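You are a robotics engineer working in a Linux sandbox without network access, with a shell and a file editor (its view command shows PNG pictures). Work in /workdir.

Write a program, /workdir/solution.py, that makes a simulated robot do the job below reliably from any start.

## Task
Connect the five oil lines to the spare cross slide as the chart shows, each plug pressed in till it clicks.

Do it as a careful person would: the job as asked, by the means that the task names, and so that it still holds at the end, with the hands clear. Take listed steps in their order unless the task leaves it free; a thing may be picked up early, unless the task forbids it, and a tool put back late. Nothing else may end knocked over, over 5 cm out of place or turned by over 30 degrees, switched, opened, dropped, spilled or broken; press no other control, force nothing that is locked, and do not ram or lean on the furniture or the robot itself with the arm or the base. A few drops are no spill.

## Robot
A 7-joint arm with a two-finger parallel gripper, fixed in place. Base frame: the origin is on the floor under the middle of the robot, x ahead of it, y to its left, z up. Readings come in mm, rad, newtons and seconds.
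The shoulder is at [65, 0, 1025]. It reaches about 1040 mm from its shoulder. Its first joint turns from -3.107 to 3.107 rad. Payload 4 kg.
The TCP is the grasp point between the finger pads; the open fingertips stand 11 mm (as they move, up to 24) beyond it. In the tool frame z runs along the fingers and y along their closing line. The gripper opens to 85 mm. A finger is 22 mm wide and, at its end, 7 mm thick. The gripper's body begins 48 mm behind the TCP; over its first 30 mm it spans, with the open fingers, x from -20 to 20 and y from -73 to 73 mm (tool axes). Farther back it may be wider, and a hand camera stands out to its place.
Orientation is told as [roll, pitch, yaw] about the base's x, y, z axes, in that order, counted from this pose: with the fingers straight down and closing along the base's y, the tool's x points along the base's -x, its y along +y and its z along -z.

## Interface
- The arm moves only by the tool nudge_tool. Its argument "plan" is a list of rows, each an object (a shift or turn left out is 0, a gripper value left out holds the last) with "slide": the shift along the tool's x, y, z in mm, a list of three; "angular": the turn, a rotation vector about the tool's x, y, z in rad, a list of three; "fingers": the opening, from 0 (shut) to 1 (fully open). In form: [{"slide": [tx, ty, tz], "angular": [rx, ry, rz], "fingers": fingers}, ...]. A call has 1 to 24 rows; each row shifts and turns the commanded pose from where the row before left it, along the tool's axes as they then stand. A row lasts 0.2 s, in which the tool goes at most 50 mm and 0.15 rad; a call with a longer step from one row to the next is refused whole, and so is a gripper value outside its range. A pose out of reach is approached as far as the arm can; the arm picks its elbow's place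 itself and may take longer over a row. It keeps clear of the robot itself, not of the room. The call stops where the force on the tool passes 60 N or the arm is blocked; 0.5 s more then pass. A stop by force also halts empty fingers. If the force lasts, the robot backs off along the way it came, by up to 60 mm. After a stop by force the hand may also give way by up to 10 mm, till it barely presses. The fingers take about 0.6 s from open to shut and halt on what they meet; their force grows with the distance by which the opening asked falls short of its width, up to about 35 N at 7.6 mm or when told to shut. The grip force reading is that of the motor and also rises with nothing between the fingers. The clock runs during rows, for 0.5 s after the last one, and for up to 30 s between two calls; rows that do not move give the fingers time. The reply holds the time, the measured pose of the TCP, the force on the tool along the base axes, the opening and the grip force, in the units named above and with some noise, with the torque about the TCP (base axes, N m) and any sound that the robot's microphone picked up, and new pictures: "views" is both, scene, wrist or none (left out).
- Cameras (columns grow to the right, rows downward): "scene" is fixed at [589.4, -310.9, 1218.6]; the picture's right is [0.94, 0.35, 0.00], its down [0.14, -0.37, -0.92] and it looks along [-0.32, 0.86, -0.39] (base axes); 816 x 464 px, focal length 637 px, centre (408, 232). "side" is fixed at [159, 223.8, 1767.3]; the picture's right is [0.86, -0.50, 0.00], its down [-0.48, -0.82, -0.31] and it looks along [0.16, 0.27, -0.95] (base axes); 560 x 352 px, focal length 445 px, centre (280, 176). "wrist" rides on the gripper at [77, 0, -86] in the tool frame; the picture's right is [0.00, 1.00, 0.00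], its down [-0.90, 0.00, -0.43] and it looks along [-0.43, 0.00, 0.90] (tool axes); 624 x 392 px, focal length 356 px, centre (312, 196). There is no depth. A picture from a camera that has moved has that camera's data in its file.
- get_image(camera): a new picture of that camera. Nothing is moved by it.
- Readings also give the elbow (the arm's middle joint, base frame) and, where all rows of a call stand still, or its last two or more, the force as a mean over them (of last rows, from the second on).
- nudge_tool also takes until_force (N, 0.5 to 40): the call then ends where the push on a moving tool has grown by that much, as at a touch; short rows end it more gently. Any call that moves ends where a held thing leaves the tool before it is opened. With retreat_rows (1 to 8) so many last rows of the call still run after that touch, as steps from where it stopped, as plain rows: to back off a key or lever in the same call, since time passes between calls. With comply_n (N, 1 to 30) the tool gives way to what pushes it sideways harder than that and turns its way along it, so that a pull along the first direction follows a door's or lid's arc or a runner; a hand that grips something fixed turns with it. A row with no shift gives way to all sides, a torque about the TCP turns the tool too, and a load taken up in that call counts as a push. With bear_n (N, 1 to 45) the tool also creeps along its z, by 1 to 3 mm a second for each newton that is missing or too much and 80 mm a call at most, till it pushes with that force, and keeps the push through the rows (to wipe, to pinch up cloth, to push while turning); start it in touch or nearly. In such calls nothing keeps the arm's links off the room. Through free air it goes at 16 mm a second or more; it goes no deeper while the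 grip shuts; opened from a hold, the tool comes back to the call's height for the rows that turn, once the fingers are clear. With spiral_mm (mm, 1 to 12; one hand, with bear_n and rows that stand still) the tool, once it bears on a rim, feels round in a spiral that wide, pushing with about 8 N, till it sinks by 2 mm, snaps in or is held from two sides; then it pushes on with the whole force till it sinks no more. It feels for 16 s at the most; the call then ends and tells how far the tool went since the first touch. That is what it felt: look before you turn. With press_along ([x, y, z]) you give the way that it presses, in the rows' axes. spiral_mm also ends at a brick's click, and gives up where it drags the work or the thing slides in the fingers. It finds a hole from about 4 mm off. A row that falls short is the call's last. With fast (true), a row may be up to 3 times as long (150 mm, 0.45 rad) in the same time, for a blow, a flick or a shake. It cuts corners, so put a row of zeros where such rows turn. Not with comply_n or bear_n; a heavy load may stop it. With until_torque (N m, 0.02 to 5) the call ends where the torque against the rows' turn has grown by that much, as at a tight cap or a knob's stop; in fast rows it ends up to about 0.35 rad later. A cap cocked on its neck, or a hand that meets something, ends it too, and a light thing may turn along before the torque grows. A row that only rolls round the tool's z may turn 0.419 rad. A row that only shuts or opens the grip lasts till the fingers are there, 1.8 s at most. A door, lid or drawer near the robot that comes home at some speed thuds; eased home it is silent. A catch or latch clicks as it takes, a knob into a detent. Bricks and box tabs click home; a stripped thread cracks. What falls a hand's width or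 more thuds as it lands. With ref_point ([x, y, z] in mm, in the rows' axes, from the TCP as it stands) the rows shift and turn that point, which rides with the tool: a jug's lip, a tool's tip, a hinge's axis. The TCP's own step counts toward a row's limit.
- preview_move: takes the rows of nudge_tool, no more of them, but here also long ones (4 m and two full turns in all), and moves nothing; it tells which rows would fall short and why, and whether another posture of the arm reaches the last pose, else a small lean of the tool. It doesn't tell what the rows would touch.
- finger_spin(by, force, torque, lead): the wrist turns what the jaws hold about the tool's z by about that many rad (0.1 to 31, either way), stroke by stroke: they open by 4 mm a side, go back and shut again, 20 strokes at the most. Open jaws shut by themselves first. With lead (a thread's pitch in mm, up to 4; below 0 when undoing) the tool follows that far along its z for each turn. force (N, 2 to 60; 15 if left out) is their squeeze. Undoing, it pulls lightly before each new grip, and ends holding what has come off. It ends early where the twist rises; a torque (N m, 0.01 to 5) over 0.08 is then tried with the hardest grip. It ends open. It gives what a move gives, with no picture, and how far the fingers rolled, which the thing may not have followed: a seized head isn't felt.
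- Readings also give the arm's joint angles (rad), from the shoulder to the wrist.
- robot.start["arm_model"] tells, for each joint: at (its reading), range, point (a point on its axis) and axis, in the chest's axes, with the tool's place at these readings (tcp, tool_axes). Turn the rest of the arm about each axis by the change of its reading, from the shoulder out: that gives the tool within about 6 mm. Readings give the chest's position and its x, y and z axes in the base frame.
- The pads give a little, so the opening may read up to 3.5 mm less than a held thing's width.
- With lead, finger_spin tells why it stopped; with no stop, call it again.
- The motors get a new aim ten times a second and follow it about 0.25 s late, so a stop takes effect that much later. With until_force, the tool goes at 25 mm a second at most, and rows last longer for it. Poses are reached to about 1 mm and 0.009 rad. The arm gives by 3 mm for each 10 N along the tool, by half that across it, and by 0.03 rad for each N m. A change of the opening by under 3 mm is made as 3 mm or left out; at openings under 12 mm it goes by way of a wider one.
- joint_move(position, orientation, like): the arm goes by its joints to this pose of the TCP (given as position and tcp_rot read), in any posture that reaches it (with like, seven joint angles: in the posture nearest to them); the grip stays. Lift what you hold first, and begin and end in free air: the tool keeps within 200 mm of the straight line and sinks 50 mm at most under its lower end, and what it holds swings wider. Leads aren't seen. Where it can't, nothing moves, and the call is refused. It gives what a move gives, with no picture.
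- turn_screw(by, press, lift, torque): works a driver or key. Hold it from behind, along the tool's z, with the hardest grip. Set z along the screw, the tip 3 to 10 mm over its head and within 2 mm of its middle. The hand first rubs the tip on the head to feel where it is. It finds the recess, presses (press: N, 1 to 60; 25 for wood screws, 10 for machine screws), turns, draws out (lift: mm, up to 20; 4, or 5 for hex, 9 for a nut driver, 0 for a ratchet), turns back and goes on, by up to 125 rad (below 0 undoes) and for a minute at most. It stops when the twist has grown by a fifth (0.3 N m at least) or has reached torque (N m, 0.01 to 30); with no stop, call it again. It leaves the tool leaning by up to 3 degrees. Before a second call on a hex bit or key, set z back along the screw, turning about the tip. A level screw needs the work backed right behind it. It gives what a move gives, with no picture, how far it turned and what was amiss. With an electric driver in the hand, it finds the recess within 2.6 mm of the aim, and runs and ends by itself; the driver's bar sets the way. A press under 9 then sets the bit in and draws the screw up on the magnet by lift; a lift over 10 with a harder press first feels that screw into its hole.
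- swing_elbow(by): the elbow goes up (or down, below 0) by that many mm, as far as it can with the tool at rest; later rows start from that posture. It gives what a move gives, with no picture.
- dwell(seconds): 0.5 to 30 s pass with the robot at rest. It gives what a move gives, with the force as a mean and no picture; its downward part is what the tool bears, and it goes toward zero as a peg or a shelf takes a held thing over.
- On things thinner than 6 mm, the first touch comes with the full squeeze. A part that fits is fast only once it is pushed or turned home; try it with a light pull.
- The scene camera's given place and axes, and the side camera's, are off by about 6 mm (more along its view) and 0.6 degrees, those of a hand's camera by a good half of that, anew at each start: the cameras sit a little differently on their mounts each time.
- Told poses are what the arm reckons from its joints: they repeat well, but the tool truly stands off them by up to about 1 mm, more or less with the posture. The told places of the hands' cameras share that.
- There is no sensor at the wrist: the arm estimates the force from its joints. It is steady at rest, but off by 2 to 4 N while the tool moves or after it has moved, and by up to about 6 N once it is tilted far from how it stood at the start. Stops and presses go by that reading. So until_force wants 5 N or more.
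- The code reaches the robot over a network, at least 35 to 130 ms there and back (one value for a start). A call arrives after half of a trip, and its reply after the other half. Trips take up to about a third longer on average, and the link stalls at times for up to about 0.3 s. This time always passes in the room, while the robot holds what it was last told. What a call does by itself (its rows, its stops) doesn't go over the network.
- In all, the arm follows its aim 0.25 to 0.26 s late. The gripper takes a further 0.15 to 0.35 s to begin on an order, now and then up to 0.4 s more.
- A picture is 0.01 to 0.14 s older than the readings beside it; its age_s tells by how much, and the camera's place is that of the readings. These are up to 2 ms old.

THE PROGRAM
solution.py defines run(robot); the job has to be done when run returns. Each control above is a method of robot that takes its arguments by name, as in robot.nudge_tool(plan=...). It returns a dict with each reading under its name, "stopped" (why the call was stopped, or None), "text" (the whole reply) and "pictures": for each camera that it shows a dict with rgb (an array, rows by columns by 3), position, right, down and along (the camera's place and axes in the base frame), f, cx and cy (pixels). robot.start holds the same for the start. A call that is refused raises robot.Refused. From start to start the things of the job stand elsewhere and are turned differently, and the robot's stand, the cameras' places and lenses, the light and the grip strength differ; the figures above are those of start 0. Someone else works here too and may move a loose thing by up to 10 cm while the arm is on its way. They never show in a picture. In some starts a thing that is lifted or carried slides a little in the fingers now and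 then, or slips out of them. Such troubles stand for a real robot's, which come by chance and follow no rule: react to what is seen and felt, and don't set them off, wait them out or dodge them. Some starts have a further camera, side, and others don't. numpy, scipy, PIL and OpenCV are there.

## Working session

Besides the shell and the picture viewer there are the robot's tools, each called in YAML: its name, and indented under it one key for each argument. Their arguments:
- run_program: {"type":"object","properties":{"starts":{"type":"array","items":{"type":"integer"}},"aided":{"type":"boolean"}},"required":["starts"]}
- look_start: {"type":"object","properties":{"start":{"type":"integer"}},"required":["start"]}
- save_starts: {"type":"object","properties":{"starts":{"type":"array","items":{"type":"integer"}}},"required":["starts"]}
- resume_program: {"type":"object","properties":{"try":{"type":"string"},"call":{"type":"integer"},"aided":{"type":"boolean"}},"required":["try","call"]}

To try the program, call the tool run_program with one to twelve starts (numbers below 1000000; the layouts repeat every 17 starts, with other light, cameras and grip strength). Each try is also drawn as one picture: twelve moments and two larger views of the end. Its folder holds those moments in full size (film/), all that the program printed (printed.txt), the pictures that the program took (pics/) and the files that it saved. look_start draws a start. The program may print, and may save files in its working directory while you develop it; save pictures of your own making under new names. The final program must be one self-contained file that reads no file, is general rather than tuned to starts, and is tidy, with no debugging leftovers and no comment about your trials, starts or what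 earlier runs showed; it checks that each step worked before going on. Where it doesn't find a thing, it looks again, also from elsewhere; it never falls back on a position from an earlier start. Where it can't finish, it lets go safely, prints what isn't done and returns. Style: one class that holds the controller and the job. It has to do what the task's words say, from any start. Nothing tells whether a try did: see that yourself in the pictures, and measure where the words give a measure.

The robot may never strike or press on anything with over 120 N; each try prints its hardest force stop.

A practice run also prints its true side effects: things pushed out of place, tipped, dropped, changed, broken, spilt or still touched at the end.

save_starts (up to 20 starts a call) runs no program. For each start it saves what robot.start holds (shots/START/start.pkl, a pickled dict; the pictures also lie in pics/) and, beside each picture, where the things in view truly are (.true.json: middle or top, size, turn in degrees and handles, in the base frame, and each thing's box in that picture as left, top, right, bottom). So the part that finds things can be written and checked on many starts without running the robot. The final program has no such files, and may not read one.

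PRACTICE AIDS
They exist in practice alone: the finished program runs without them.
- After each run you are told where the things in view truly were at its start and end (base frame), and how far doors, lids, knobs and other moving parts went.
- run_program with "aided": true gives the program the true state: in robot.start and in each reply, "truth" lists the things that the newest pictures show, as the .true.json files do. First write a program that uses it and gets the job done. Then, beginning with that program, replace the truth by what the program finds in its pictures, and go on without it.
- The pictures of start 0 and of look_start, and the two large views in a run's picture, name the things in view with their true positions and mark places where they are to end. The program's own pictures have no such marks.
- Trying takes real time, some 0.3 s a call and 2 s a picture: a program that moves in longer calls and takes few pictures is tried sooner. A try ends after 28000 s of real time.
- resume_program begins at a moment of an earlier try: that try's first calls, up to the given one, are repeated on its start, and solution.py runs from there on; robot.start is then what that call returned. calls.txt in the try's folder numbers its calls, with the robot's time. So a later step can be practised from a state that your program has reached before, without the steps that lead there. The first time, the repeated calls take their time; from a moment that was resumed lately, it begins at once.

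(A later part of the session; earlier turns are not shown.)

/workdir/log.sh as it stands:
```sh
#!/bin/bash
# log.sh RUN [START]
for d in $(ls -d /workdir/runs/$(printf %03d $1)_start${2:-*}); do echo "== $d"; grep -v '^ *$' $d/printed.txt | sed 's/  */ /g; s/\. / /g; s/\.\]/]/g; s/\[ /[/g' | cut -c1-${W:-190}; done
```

```bash
cd /workdir; ./log.sh 25
```

```text
== /workdir/runs/025_start0
# 18 t=27 yellow->E
 24 saw [190 -7 8] h76 d0 s0.84 [228 -18 8] h75 d0 s0.83 true [190 -4 8] [228 -16 8]
 32 pick ok #0 cost 3.4 risk 0.5 tilt 65/-1 head -135 trail 15 spin -211 top 317 open 18.5
 in hand [2.2 -0.2 -0.9] 0.8 true [0.1 0.1 -0.3] ! 38 nudge_tool stopped in row 5: the arm was blocked (arm near the robot's body); the [466.3, 451.7, 815.2] [0.8, 1.3, -0.9] 
 spiral [0.3 0.5 -13.4] False ! 40 nudge_tool stopped in row 1: the arm was blocked (arm near the robot's body); the [466.1, 451.7, 815.1] [1.1, 1.1, -1.0] 
 ! 54 nudge_tool stopped in row 1: the arm was blocked (hand on something outside); the [469.4, 451.1, 839.5] [1.2, 1.6, -2.2] 
# 56 t=108 yellow->E
 64 saw [96 80 62] h140 d84 s0.62 true [95 80 65] [245 173 10]
 72 pick ok #0 cost 3.0 risk 0.4 tilt 35/1 head 180 trail 15 spin 12 top 354 open 18.5
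 in hand [-3.2 -0.3 0.4] 0.93 true [-4.3 -0.4 0.6] spiral [-1.5 0.2 -10.9] True press True 3.9 [-1.4 -1.9 18.2] 14
# 88 t=174 yellow->3
 94 saw [300 141 8] h2 d0 s0.82 true [95 80 61] [301 143 8]
 102 pick ok #0 cost 1.3 risk 0.4 tilt 45/1 head -105 trail 40 spin -107 top 138 open 18.5
 in hand [1.3 0.4 1.2] 0.83 true [0.8 0.1 0.1] spiral [-0.6 -0.7 -10.4] True press True 4.9 [-0.7 -2.9 17.1] 9
 ! 115 nudge_tool SHORT [333.2, 445.1, 831.7] [0.8, 0.7, -2.4] [2 0.9 0.9 2.2 -3 0.3 -1.1]
# 115 t=233 green->D
 125 saw [-373 -4 8] h114 d0 s0.87 [-409 -19 8] h115 d0 s0.87 true [-412 -16 8] [-375 -0 8]
 133 pick ok #0 cost 4.5 risk 0.4 tilt 45/1 head -165 trail 0 spin 80 top 392 open 18.5
 in hand [0.2 0.5 0.9] 0.88 true [0.5 -1.2 -0.8] spiral [-3.6 -1 -10.3] True press True 4.0 [0.7 -2 24.9] 20
# 152 t=319 green->4
 161 saw [290 131 8] h14 d-0 s0.86 true [52 131 61] [292 132 8]
 169 pick ok #0 cost 1.2 risk 0.4 tilt 55/1 head -15 trail 83 spin -29 top 141 open 18.5
 in hand [2.5 -0.3 0.3] 0.71 true [1.5 0.1 -0.4] spiral [0.4 -0.3 -14.2] False press True 4.1 [0.1 -0.9 4.5] 3
# 179 t=406 white->5
 188 saw [-374 146 8] h78 d-0 s0.93 [-335 137 8] h78 d0 s0.92 true [-374 149 8] [-335 140 8]
 196 pick ok #0 cost 4.5 risk 0.5 tilt 35/1 head -60 trail 45 spin -138 top 429 open 18.5
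 in hand [1.2 -1 -1 ] 0.32 true [-0.1 0.4 -0.5] spiral [-0.6 1.4 -12 ] True press False 1.8 [-4.6 -2.3 38.7] 22
 press False 5.8 [-5.8 -6.7 53 ] 30
# 236 t=499 white->5
 242 saw true [226 216 9] [72 1 63]
 250 saw [225 212 8] h55 d8 s0.93 true [226 216 9] [72 1 63]
 258 pick ok #0 cost 3.1 risk 0.2 tilt 45/1 head -45 trail 45 spin -100 top 303 open 18.5
 ! 260 nudge_tool stopped in row 12: the arm was blocked; the commanded pose is now the [668.1, 373.8, 991.3] [-7.4, 1.1, -6.8] 
 ! 261 nudge_tool stopped in row 7: the arm was blocked; the commanded pose is now the m [674.8, 374.7, 982.8] [-9.5, 0.0, -6.2] 
# 265 t=561 white->5
 271 saw [231 210 10] h-6 d4 s0.91 true [233 211 10] [72 1 64]
 NO PLAN
SEATED 34DE 570.2 50
Traceback (most recent call last):
 File "solution.py", line 1173, in run
 try: J.work()
 ~~~~~~^^
 File "solution.py", line 1128, in work
 self.connect_port(port)
 ~~~~~~~~~~~~~~~~~^^^^^^
 File "solution.py", line 1121, in connect_port
 raise RuntimeError(f'the {colour} plug would not go into port {port}')
RuntimeError: the white plug would not go into port 5
== /workdir/runs/025_start19
# 18 t=26 yellow->E
 24 saw [246 -17 6] h66 d2 s0.86 [209 -2 6] h66 d1 s0.83 true [210 -1 7] [248 -16 7]
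 32 pick ok #0 cost 3.5 risk 1.4 tilt 55/1 head -90 trail 15 spin -156 top 366 open 18.4
 in hand [-0.4 1.5 1.1] 0.76 true [0.5 -0.1 3.3] spiral [-0.8 1.5 -9.6] True press True 0.9 [-1.8 -1.2 22.9] 16
# 50 t=92 yellow->3
 56 saw [203 184 8] h8 d0 s0.80 true [205 184 7] [95 79 60]
 ! 63 nudge_tool SHORT [767.0, 320.4, 787.9] [-0.8, -0.1, -0.5] [0.6 1.5 0 0 0.4 1.5 -1.3]
 missed [-7.5 3.6 19.6] 32.4
 65 pick FAILED #0 cost 1.6 risk 0.5 tilt 65/1 head -60 trail 40 spin -68 top 137 open 32.4
# 65 t=125 yellow->3
 71 saw [203 185 8] h7 d-0 s0.83 true [205 184 7] [95 79 60]
 79 pick ok #0 cost 1.8 risk 0.4 tilt 55/1 head -60 trail 40 spin -67 top 138 open 18.4
 in hand [0.6 0.5 -0.2] 0.87 true [0.7 -0.7 1.2] spiral [0.8 -0.4 -12.2] True press True 4.4 [-1.3 -3.1 12.1] 7
# 91 t=184 green->D
 100 saw [-298 204 6] h128 d-1 s0.85 [-267 227 8] h125 d0 s0.82 true [-299 204 7] [-267 228 7]
 108 pick ok #0 cost 4.0 risk 1.4 tilt 35/1 head -180 trail 0 spin 52 top 373 open 18.4
 in hand [1 -0.5 0.3] 0.9 true [-0.9 0.6 2 ] spiral [3.1 -1.8 -13.2] True press True 2.1 [-0.2 0.9 11.5] 12
# 124 t=257 green->4
 133 saw [277 86 5] h23 d-2 s0.84 true [53 129 60] [279 84 7]
 141 pick ok #0 cost 2.7 risk 1.9 tilt 65/1 head -45 trail 83 spin -68 top 131 open 18.4
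 in hand [-0.9 -0.2 -0.4] 0.77 true [0.4 -0.8 3.1] spiral [-3.6 2.1 -7.2] True press False 7.2 [0 -4 36.5] 20
 press True 1.7 [-0.3 -5.1 44.9] 26
# 178 t=343 white->5
 187 saw [-338 52 8] h71 d0 s0.88 [-300 39 8] h70 d0 s0.88 true [-336 53 7] [-299 40 7]
 195 pick ok #0 cost 3.4 risk 0.4 tilt 45/1 head -75 trail 30 spin -145 top 346 open 18.4
 in hand [2.5 -1.1 0.4] 0.53 true [1.4 -1.1 -0.4] spiral [2.7 -1.9 -14.1] False press True 1.9 [-2.9 -1.8 17.8] 10
# 210 t=437 white->C
 216 saw [217 124 11] h9 d19 s0.89 true [219 123 10] [72 -1 60]
 224 pick ok #0 cost 1.4 risk 0.1 tilt 45/1 head -180 trail -48 spin 171 top 245 open 18.4
 in hand [2.7 1.4 0.7] 0.45 true [0.4 0.9 0.2] spiral [-1 -0.5 -13.6] True press False -2.1 [-3.8 -2.9 29.5] 23
 press True 5.2 [-3.7 -1.7 28.6] 20
# 261 t=522 red->B
 270 saw [349 12 8] h121 d-0 s0.86 [382 33 8] h120 d-0 s0.85 true [347 13 7] [381 34 7]
 278 pick ok #0 cost 4.7 risk 0.4 tilt 45/1 head -120 trail 165 spin 119 top 342 open 18.4
 in hand [-1.1 -0 0.2] 0.79 true [0.1 1.4 -1.9] spiral [-0.2 -2.2 -10 ] True press True 4.8 [-4.8 -1.9 16.4] 11
# 294 t=601 blue->A
 300 saw [-208 90 8] h73 d0 s0.83 [-170 77 8] h73 d0 s0.82 true [-207 90 7] [-169 78 7]
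 308 pick ok #0 cost 2.6 risk 0.4 tilt 45/1 head -105 trail 165 spin 182 top 338 open 18.4
 in hand [-0.4 -0.5 0.8] 0.79 true [-0 -0 -0.1] spiral [0.9 -1.8 -11.4] True press True 3.8 [-2.4 -2.6 15.8] 12
# 323 t=667 blue->2
 329 saw [-260 211 10] h164 d10 s0.85 true [-94 79 60] [-260 209 9]
 NO PLAN
# 329 t=678 blue->2
 335 saw [-260 211 9] h164 d9 s0.84 true [-94 79 60] [-260 209 9]
 NO PLAN
# 335 t=688 blue->2
 341 saw [-260 211 9] h164 d10 s0.85 true [-94 79 60] [-260 209 9]
 NO PLAN
SEATED 345ABCDE 699.3 62
Traceback (most recent call last):
 File "solution.py", line 1173, in run
 try: J.work()
 ~~~~~~^^
 File "solution.py", line 1128, in work
 self.connect_port(port)
 ~~~~~~~~~~~~~~~~~^^^^^^
 File "solution.py", line 1121, in connect_port
 raise RuntimeError(f'the {colour} plug would not go into port {port}')
RuntimeError: the blue plug would not go into port 2
```

```bash
cd /workdir && ls && wc -l parts/*.py
```

```text
base.py
build.sh
dev.py
dv.py
e10.py
e11.py
e12.py
e6.py
e7.py
e8.py
e9.py
ed.py
job.py
last.sh
log.sh
mont.py
old
parts
pics
plates.pkl
runs
shots
show.py
solution.py
start0
t1.py
t10.py
t11.py
t12.py
t13.py
t14.py
t15.py
t16.py
t2.py
t3.py
t5.py
t6.py
t7.py
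t8.py
t9.py
tmp
  181 parts/00_head.py
  166 parts/10_arm.py
  150 parts/20_cam.py
  139 parts/30_plug.py
   53 parts/35_chart.py
  224 parts/40_plan.py
  216 parts/50_act.py
   41 parts/90_dbg.py
 1170 total
```

```bash
cd /workdir && cat parts/00_head.py parts/10_arm.py
```

```text
"""Connects five oil lines between a manifold and a cross slide. Units: mm, rad, N."""
from itertools import product
from types import SimpleNamespace

import cv2
import numpy as np
from scipy.optimize import least_squares
from scipy.spatial.transform import Rotation

COLOURS = ('red', 'blue', 'yellow', 'green', 'white')
LINE_LENGTH = 290.0
# In this order no plug has to go in between two others, and the hand has a free side at each port.
PORT_ORDER = 'E3D45CBA21'
ATTEMPTS = 3  # per port

# Plate frame: origin on the bench under port 3, u from port 1 to port 5, v toward the slide.
PORTS = {'1': (-72, 0), '2': (-36, 0), '3': (0, 0), '4': (36, 0), '5': (72, 0),
         'A': (-95, 80), 'B': (-52, 130), 'C': (0, 80), 'D': (52, 130), 'E': (95, 80)}
RIM = 49.0  # height of the sockets' rims over the bench
BENCH_GUESS = 740.0
# Plate, manifold, slide, slide base, knob and feed pipe: u from, u to, v from, v to, height.
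BLOCKS = [(-145, 145, -34, 166, 10), (-96, 96, -28, 14, 38), (-118, 118, 53, 148, 38),
          (-135, 135, 70, 130, 22), (118, 143, 93, 107, 37), (-132, -96, -11, -3, 26)]

# The chart's sheet leans back. Its diagram's ports count from the foot's middle, right and up.
SHEET_WIDTH, SHEET_HEIGHT, SHEET_LEAN = 420.0, 305.0, np.radians(30)
DIAGRAM = {port: (0.9 * u - 84, 1.115 * v + 68) for port, (u, v) in PORTS.items()}

# A plug along its axis, from the middle of its body: stem tip, body ends, boot end.
TIP, BODY, BOOT = 27.0, 14.0, 22.0
BODY_RADIUS, LYING_HEIGHT = 8.8, 8.0
HOVER = TIP + 12  # a carried plug arrives with its middle this high over the rim
HANGING = 335.0  # a level plug held this high lifts the other plug clear
LANDING = 300.0  # a line's other plug is set down this far from the first port
# Hue from and to (each fading over the given degrees), and the saturation of full colour.
PAINTS = {'red': (-12, 8, 14, 8, 0.55), 'yellow': (44, 5, 62, 10, 0.65), 'green': (115, 15, 150, 15, 0.45),
          'blue': (216, 3, 232, 10, 0.6), 'brass': (33, 8, 52, 10, 0.42)}

UP = np.array([0.0, 0.0, 1.0])
TOOL_DOWN = np.diag([-1.0, 1.0, -1.0])
CAMERA_PLACE = np.array([77.0, 0.0, -86.0])
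CAMERA_AXES = np.array([[0, -0.902, -0.4318], [1, 0, 0], [0, -0.4318, 0.902]])
UPPER_ARM, FOREARM, WRIST_TO_TCP = 421.0, 314.4, 309.5
MAST_AZIMUTH = 1.5  # beyond it the upper arm comes near the robot's mast


def unit(v):
    v = np.asarray(v, float)
    return v / np.linalg.norm(v, axis=-1, keepdims=True)


def dot(a, b):
    return np.sum(a * b, axis=-1)


def wrap(angle):
    return (angle + np.pi) % (2 * np.pi) - np.pi


def level(azimuth):
    """The horizontal unit vector with this azimuth."""
    return np.stack([np.cos(azimuth), np.sin(azimuth), np.zeros_like(azimuth, float)], -1)


def azimuth_of(v):
    return np.arctan2(v[..., 1], v[..., 0])


def turn(vector):
    return Rotation.from_rotvec(vector).as_matrix()


def attitude_of(rot):
    """A tool rotation as its lean from straight down (about x and y) and its spin about the vertical."""
    lean = unit(np.cross(-UP, rot[:, 2]) + (1e-9, 0, 0)) * np.arccos(np.clip(-rot[2, 2], -1, 1))
    return lean + UP * azimuth_of((turn(-lean) @ rot @ TOOL_DOWN)[:, 0])


def rotation_of(attitude):
    return turn(attitude * (1, 1, 0)) @ turn(attitude * UP) @ TOOL_DOWN


def ramp(x, low, high):
    return np.clip((x - low) / (high - low), 0, 1)


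def project(view, points):
    """Pixel places (pixel centres at whole numbers) of points in the base frame."""
    p = (points - view.place) @ view.axes
    return view.f * p[..., :2] / np.maximum(p[..., 2:], 1.0) + view.centre


def on_plane(view, pixels, z):
    """Where the rays through these pixels meet the horizontal plane at height z."""
    p = (np.asarray(pixels, float) - view.centre) / view.f
    ray = p @ view.axes[:, :2].T + view.axes[:, 2]
    return view.place + ray * (z - view.place[2]) / np.minimum(ray[..., 2:], -1e-6)


def sample(image, pixels):
    """The image's values at pixel places of any shape; zero outside the picture."""
    flat = pixels.reshape(-1, pixels.shape[-2], 2).astype(np.float32)
    values = cv2.remap(image, flat, None, cv2.INTER_LINEAR)
    return values.reshape(pixels.shape[:-1] + image.shape[2:])


def plug_template():
    """Probes round a plug's outline. Each row: place along and across the axis, outward step in
    the picture, bulge of the end face, weight on the plug's colour and weight on brass."""
    rows = []

    def edge(places, gap, weights):
        for (along, across, normal, bulge), side in product(places, (-1, 1)):
            step = gap * side * np.array(normal)
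            rows.append([along, across + step[0], step[1], bulge,
                         *(-side * np.array(weights) / len(places))])

    sides = [(a, s * BODY_RADIUS, (s, 0), 0) for a in np.linspace(-11, 11, 6) for s in (-1, 1)]
    ends = [(e * (BODY - 0.5), b, (0, e), e * np.sqrt(BODY_RADIUS ** 2 - b * b) * 0.9)
            for e in (-1, 1) for b in (-6, -5, 5, 6)]
    stem = [(a, s * 3, (s, 0), 0) for a in (19, 21, 24) for s in (-1, 1)]
    for gap in (1.3, 3.0):
        edge(sides, gap, (0.16, 0))
        edge(ends, gap, (0.08, 0))
        edge([(TIP, b, (0, 1), 2.5) for b in (-1, 1)], gap, (0, 0.04))
    edge(stem, 1.5, (0, 0.16))
    rows += [[a, b, 0, 0, 0.12 / 6, 0] for a in (-7, 0, 7) for b in (-3, 3)]
    rows += [[a, 0, 0, 0, 0, 0.05] for a in (18, 20.5)]
    rows += [[-BOOT + 2.5, 0, 0, 0, -0.08, -0.12], [-BOOT - 2.5, 0, 0, 0, 0.06, 0]]
    return np.array(rows, np.float32)


TEMPLATE = plug_template()
ROUGH = np.array([[-8, 0, 0, 0, 0.25, 0], [8, 0, 0, 0, 0.25, 0], [0, 14, 0, 0, -0.2, 0], [0, -14, 0, 0, -0.2, 0],
                  [19, 0, 0, 0, 0, 0.3], [24, 0, 0, 0, 0, 0.2], [22, 8, 0, 0, 0, -0.15],
                  [22, -8, 0, 0, 0, -0.15], [-19, 0, 0, 0, -0.15, -0.15]], np.float32)


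def hand_boxes(opening):
    """The hand as boxes in the tool frame, mirrored in y: lower and upper corners. The first is the
    space between the pads, the next two are the fingers, and the others include a margin."""
    w = opening / 2
    return np.array([
        [(-11, -w, -14), (11, w, 24.3)], [(-11, w, -14), (11, w + 7, 24.3)], [(-8, w, -17), (8, w + 14.5, 17.5)],
        [(-18, w, -42), (18, w + 35, -15)], [(-23, -9, -108), (23, 71, -36)], [(-55, -9, -125), (-24, 19, -82)],
        [(30, -9, -121), (103, 17, -81)], [(-42, -9, -160), (42, 42, -100)], [(-48, -9, -166), (82, 49, -139)],
        [(-50, -9, -350), (50, 50, -160)]], np.float32)


def box_distances(boxes, pos, rot, points, ignored=0):
    """For each tool pose and hand box, the distance of the nearest point but the ignored few."""
    result = np.full((len(pos), len(boxes)), 99.0)
    for i in range(len(pos)):
        p = ((points - pos[i]) @ rot[i]).astype(np.float32)
        p[:, 1] = abs(p[:, 1])
        p = p[(abs(p[:, 0] - 25) < 95) & (p[:, 1] < 85) & (p[:, 2] < 40), None]
        if len(p) > ignored:
            out = np.maximum(boxes[:, 0] - p, p - boxes[:, 1])
            distances = np.linalg.norm(np.maximum(out, 0), axis=-1) + np.minimum(out.max(-1), 0)
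            result[i] = np.partition(distances, ignored, 0)[ignored]
    return result


def make_grasp(tilt, flip, depth=6.5):
    """The tool's axes in a plug's frame (stem, left, up), and the plug's stem and centre in the tool's.
    The fingers stand at the tilt to the stem, with the camera on the stem's side or (flip -1) the
    line's, and their tips reach by depth past the plug's axis."""
    sin, cos = np.sin(tilt), np.cos(tilt)
    x, z = np.array([sin, 0, cos]), np.array([cos, 0, -sin])
    contact = (min(depth * sin / cos, (22 - depth * cos) / sin) - depth * cos / sin) / 2
    corner = np.array([-max(contact, 22 * sin - 12.5), 0, -depth])
    axes = np.column_stack([flip * x, [0, -flip, 0], z])
    return SimpleNamespace(tilt=tilt, flip=flip, axes=axes, stem=axes[0], centre=(24.3 * z - 11 * x - corner) @ axes)


def tool_poses(grasp, centres, angles):
    """The tool's poses that put a grasped plug at these centres, with rows of heading, dip and roll."""
    rot = Rotation.from_euler('ZYX', angles).as_matrix() @ grasp.axes
    return centres - rot @ grasp.centre, rot


class OilLineJob:
    """The arm's controller, the picture analysis and the job itself."""

    def __init__(self, robot):
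        self.robot = robot
        self.clicked = False
        self.note(robot.start)
        model = robot.start['arm_model']
        self.shoulder = robot.start['chest position'] + np.array(
            [*model['point'][0][:2], model['point'][1][2]])
        self.limits = np.array(model['range'])
        self.random = np.random.default_rng(0)
        self.mount_error = np.zeros(6)
        self.origin = np.array([0.0, 0.0, BENCH_GUESS])
        self.plate_axes = np.eye(3)
        self.chart_stand = None
        self.lines = None
        self.seated = set()
        self.expected = {}
        self.clutter = {}
        self.failures = 0

    # ------------------------------------------------------------------ arm

    def note(self, reply):
        """Keeps a reply's readings and tells whether its call ran to the end."""
        self.reply = reply
        self.pos = np.array(reply['position'], float)
        self.rot = Rotation.from_euler('xyz', reply['tcp_rot']).as_matrix() @ TOOL_DOWN
        self.joints = np.array(reply['joint angles'], float)
        self.force = np.array(reply['contact_force'], float)
        self.clicked |= 'snap' in str(reply.get('heard')) or 'click' in str(reply.get('heard'))
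        return not reply['stopped'] and not any(key.startswith('out of reach') for key in reply)

    def rows_through(self, poses, step, angle):
        """Rows that lead from the present pose through these (position, rotation) pairs."""
        rows, pos, rot = [], self.pos, self.rot
        for goal, goal_rot in poses:
            spin = Rotation.from_matrix(rot.T @ goal_rot).as_rotvec()
            count = int(max(np.linalg.norm(goal - pos) / step, np.linalg.norm(spin) / angle)) + 1
            for i in range(count):
                slide = (goal - pos) @ rot @ turn(spin * i / count) / count
                rows.append({'slide': slide.tolist(), 'angular': (spin / count).tolist()})
            pos, rot = goal, goal_rot
        return rows

    def send(self, rows, **options):
        return all(self.note(self.robot.nudge_tool(plan=rows[i:i + 24], **options))
                   for i in range(0, len(rows), 24))

    def move(self, *poses, step=40.0, angle=0.14, opening=None, **options):
        rows = self.rows_through(poses, step, angle)
        if opening is not None:
            rows[0]['fingers'] = opening / 85
        return self.send(rows, **options)

    def shift(self, offset, step=20.0, **options):
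        return self.move((self.pos + offset, self.rot), step=step, **options)

    def set_fingers(self, opening):
        if abs(self.reply['opening'] - opening) > 1:
            self.send([{'fingers': opening / 85}])

    def in_reach(self, *poses):
        rows = self.rows_through(poses, 4000.0, 7.0)
        return 'every row is in reach' in self.robot.preview_move(plan=rows)['text']

    def glide(self, pos, rot, **options):
        """Goes straight to a pose if the whole way is in reach and clear; tells whether it did."""
        share = np.linspace(0, 1, 13)[1:, None]
        way = (self.pos + share * (pos - self.pos),
               self.rot @ turn(share * Rotation.from_matrix(self.rot.T @ rot).as_rotvec()))
        return (self.best_posture(*way)[1] > 0.08 and self.hazard(*way, 85).max() < 0.5
                and self.in_reach(*zip(*way)) and self.move((pos, rot), **options))

    def posture(self, pos, rot):
        """Joint angles, elbow up and wrist pitched forward, for tool poses of any batch shape."""
        tool_x, tool_z = rot[..., 0], rot[..., 2]
        wrist = pos - WRIST_TO_TCP * tool_z - self.shoulder
        azimuth, span = azimuth_of(wrist), np.linalg.norm(wrist, axis=-1)
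        elbow = np.arccos(np.clip((span ** 2 - UPPER_ARM ** 2 - FOREARM ** 2)
                                  / (2 * UPPER_ARM * FOREARM), -1, 1))
        lean = np.arccos(wrist[..., 2] / span) - np.arctan2(
            FOREARM * np.sin(elbow), UPPER_ARM + FOREARM * np.cos(elbow))
        forearm = (level(azimuth) * np.sin(lean + elbow)[..., None]
                   + UP * np.cos(lean + elbow)[..., None])
        side = level(azimuth + np.pi / 2)
        hinge = unit(np.cross(forearm, tool_z) + 1e-6 * side)
        roll = -np.arctan2(dot(np.cross(side, hinge), forearm), dot(side, hinge))
        pitch = np.arccos(np.clip(dot(forearm, tool_z), -1, 1))
        rest_x = np.cross(tool_z, hinge)
        spin = -np.arctan2(dot(np.cross(rest_x, tool_x), tool_z), dot(rest_x, tool_x))
        return np.stack([azimuth, lean, 0 * lean, elbow, roll, pitch, spin], -1)

    def strain(self, pos, rot):
        """For each tool pose, 0 if the arm takes it with ease, up to 10 if it cannot."""
        joints = self.posture(pos, rot)
        room = np.min([joints[:, 3] - 0.1, *(self.limits[[1, 3, 5], 1] - joints[:, [1, 3, 5]]).T], 0)
        return 10 * ramp(room, 0.2, 0.05) ** 2

    def best_posture(self, pos, rot):
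        """Start joints for a path of poses, and the margin that it keeps from the joints' limits."""
        path = self.posture(pos, rot)
        best = None
        for flip in (0, 1):
            joints = path.copy()
            joints[:, 5] *= 1 - 2 * flip
            joints[:, [4, 6]] = np.unwrap(wrap(path[:, [4, 6]] + np.pi * flip), axis=0)
            margin = np.minimum(joints - self.limits[:, 0], self.limits[:, 1] - joints).min(0)
            rank = margin.min() + 0.05 * margin[[4, 6]].min()
            if best is None or rank > best[0]:
                best = rank, joints[0], margin.min()
        return best[1:]

    def outward(self, point, spin):
        """The attitude in which the hand reaches farthest at this point."""
        return 0.8 * level(azimuth_of(point - self.shoulder) - np.pi / 2) + spin * UP

    def overhead(self, pos, rot):
        """A pose in reach, over or near this one, from which the hand can swing over all on the bench."""
        attitude = attitude_of(rot)
        for share in (0, 0.3, 0.6, 1):
            rot = rotation_of(attitude + share * (self.outward(pos, attitude[2]) - attitude))
            wrist = pos - WRIST_TO_TCP * rot[:, 2] - self.shoulder
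            wrist[2] = max(wrist[2], self.origin[2] + 270 + WRIST_TO_TCP - self.shoulder[2])
            wrist[:2] *= min(1, np.sqrt(700 ** 2 - min(wrist[2], 650) ** 2) / np.hypot(*wrist[:2]))
            high = self.shoulder + wrist + WRIST_TO_TCP * rot[:, 2]
            if self.strain(high[None], rot[None])[0] == 0:
                break
        return high, rot

    def rise(self):
        high, rot = self.overhead(self.pos, self.rot)
        if high[2] - self.pos[2] > 15:
            self.move((high, rot), step=35.0)

    def swing_to(self, pos, rot, joints):
        """Goes by the joints to a pose high over the bench; tells whether it got there."""
        angles = Rotation.from_matrix(rot @ TOOL_DOWN).as_euler('xyz')
        try:
            return self.note(self.robot.joint_move(
                position=pos.tolist(), orientation=angles.tolist(), like=joints.tolist()))
        except self.robot.Refused:
            return False

    def go_home(self):
        """Brings the hand upright in front of the robot, away from its mast."""
        self.rise()
        if self.joints[0] > MAST_AZIMUTH:
            back = turn(-0.5 * UP)
            self.glide(self.shoulder + back @ (self.pos - self.shoulder), back @ self.rot)
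        azimuth = min(azimuth_of(self.pos - self.shoulder), 1.1)
        home = self.shoulder + 430 * level(azimuth) + 60 * UP
        upright = turn(UP * (azimuth + np.pi)) @ TOOL_DOWN
        return self.swing_to(home, upright, self.posture(home, upright)) or self.glide(home, upright)

    def travel(self, pos, rot, joints=None):
        """Takes the empty hand to a pose from above, in a posture near the given joints."""
        over = self.overhead(pos, rot)
        if joints is None:
            joints = self.best_posture(over[0][None], over[1][None])[0]
        self.rise()
        arrived = self.swing_to(*over, joints) or (
            self.go_home() and (self.swing_to(*over, joints) or self.glide(*over)))
        return arrived and self.move((pos, rot), step=35.0)
```

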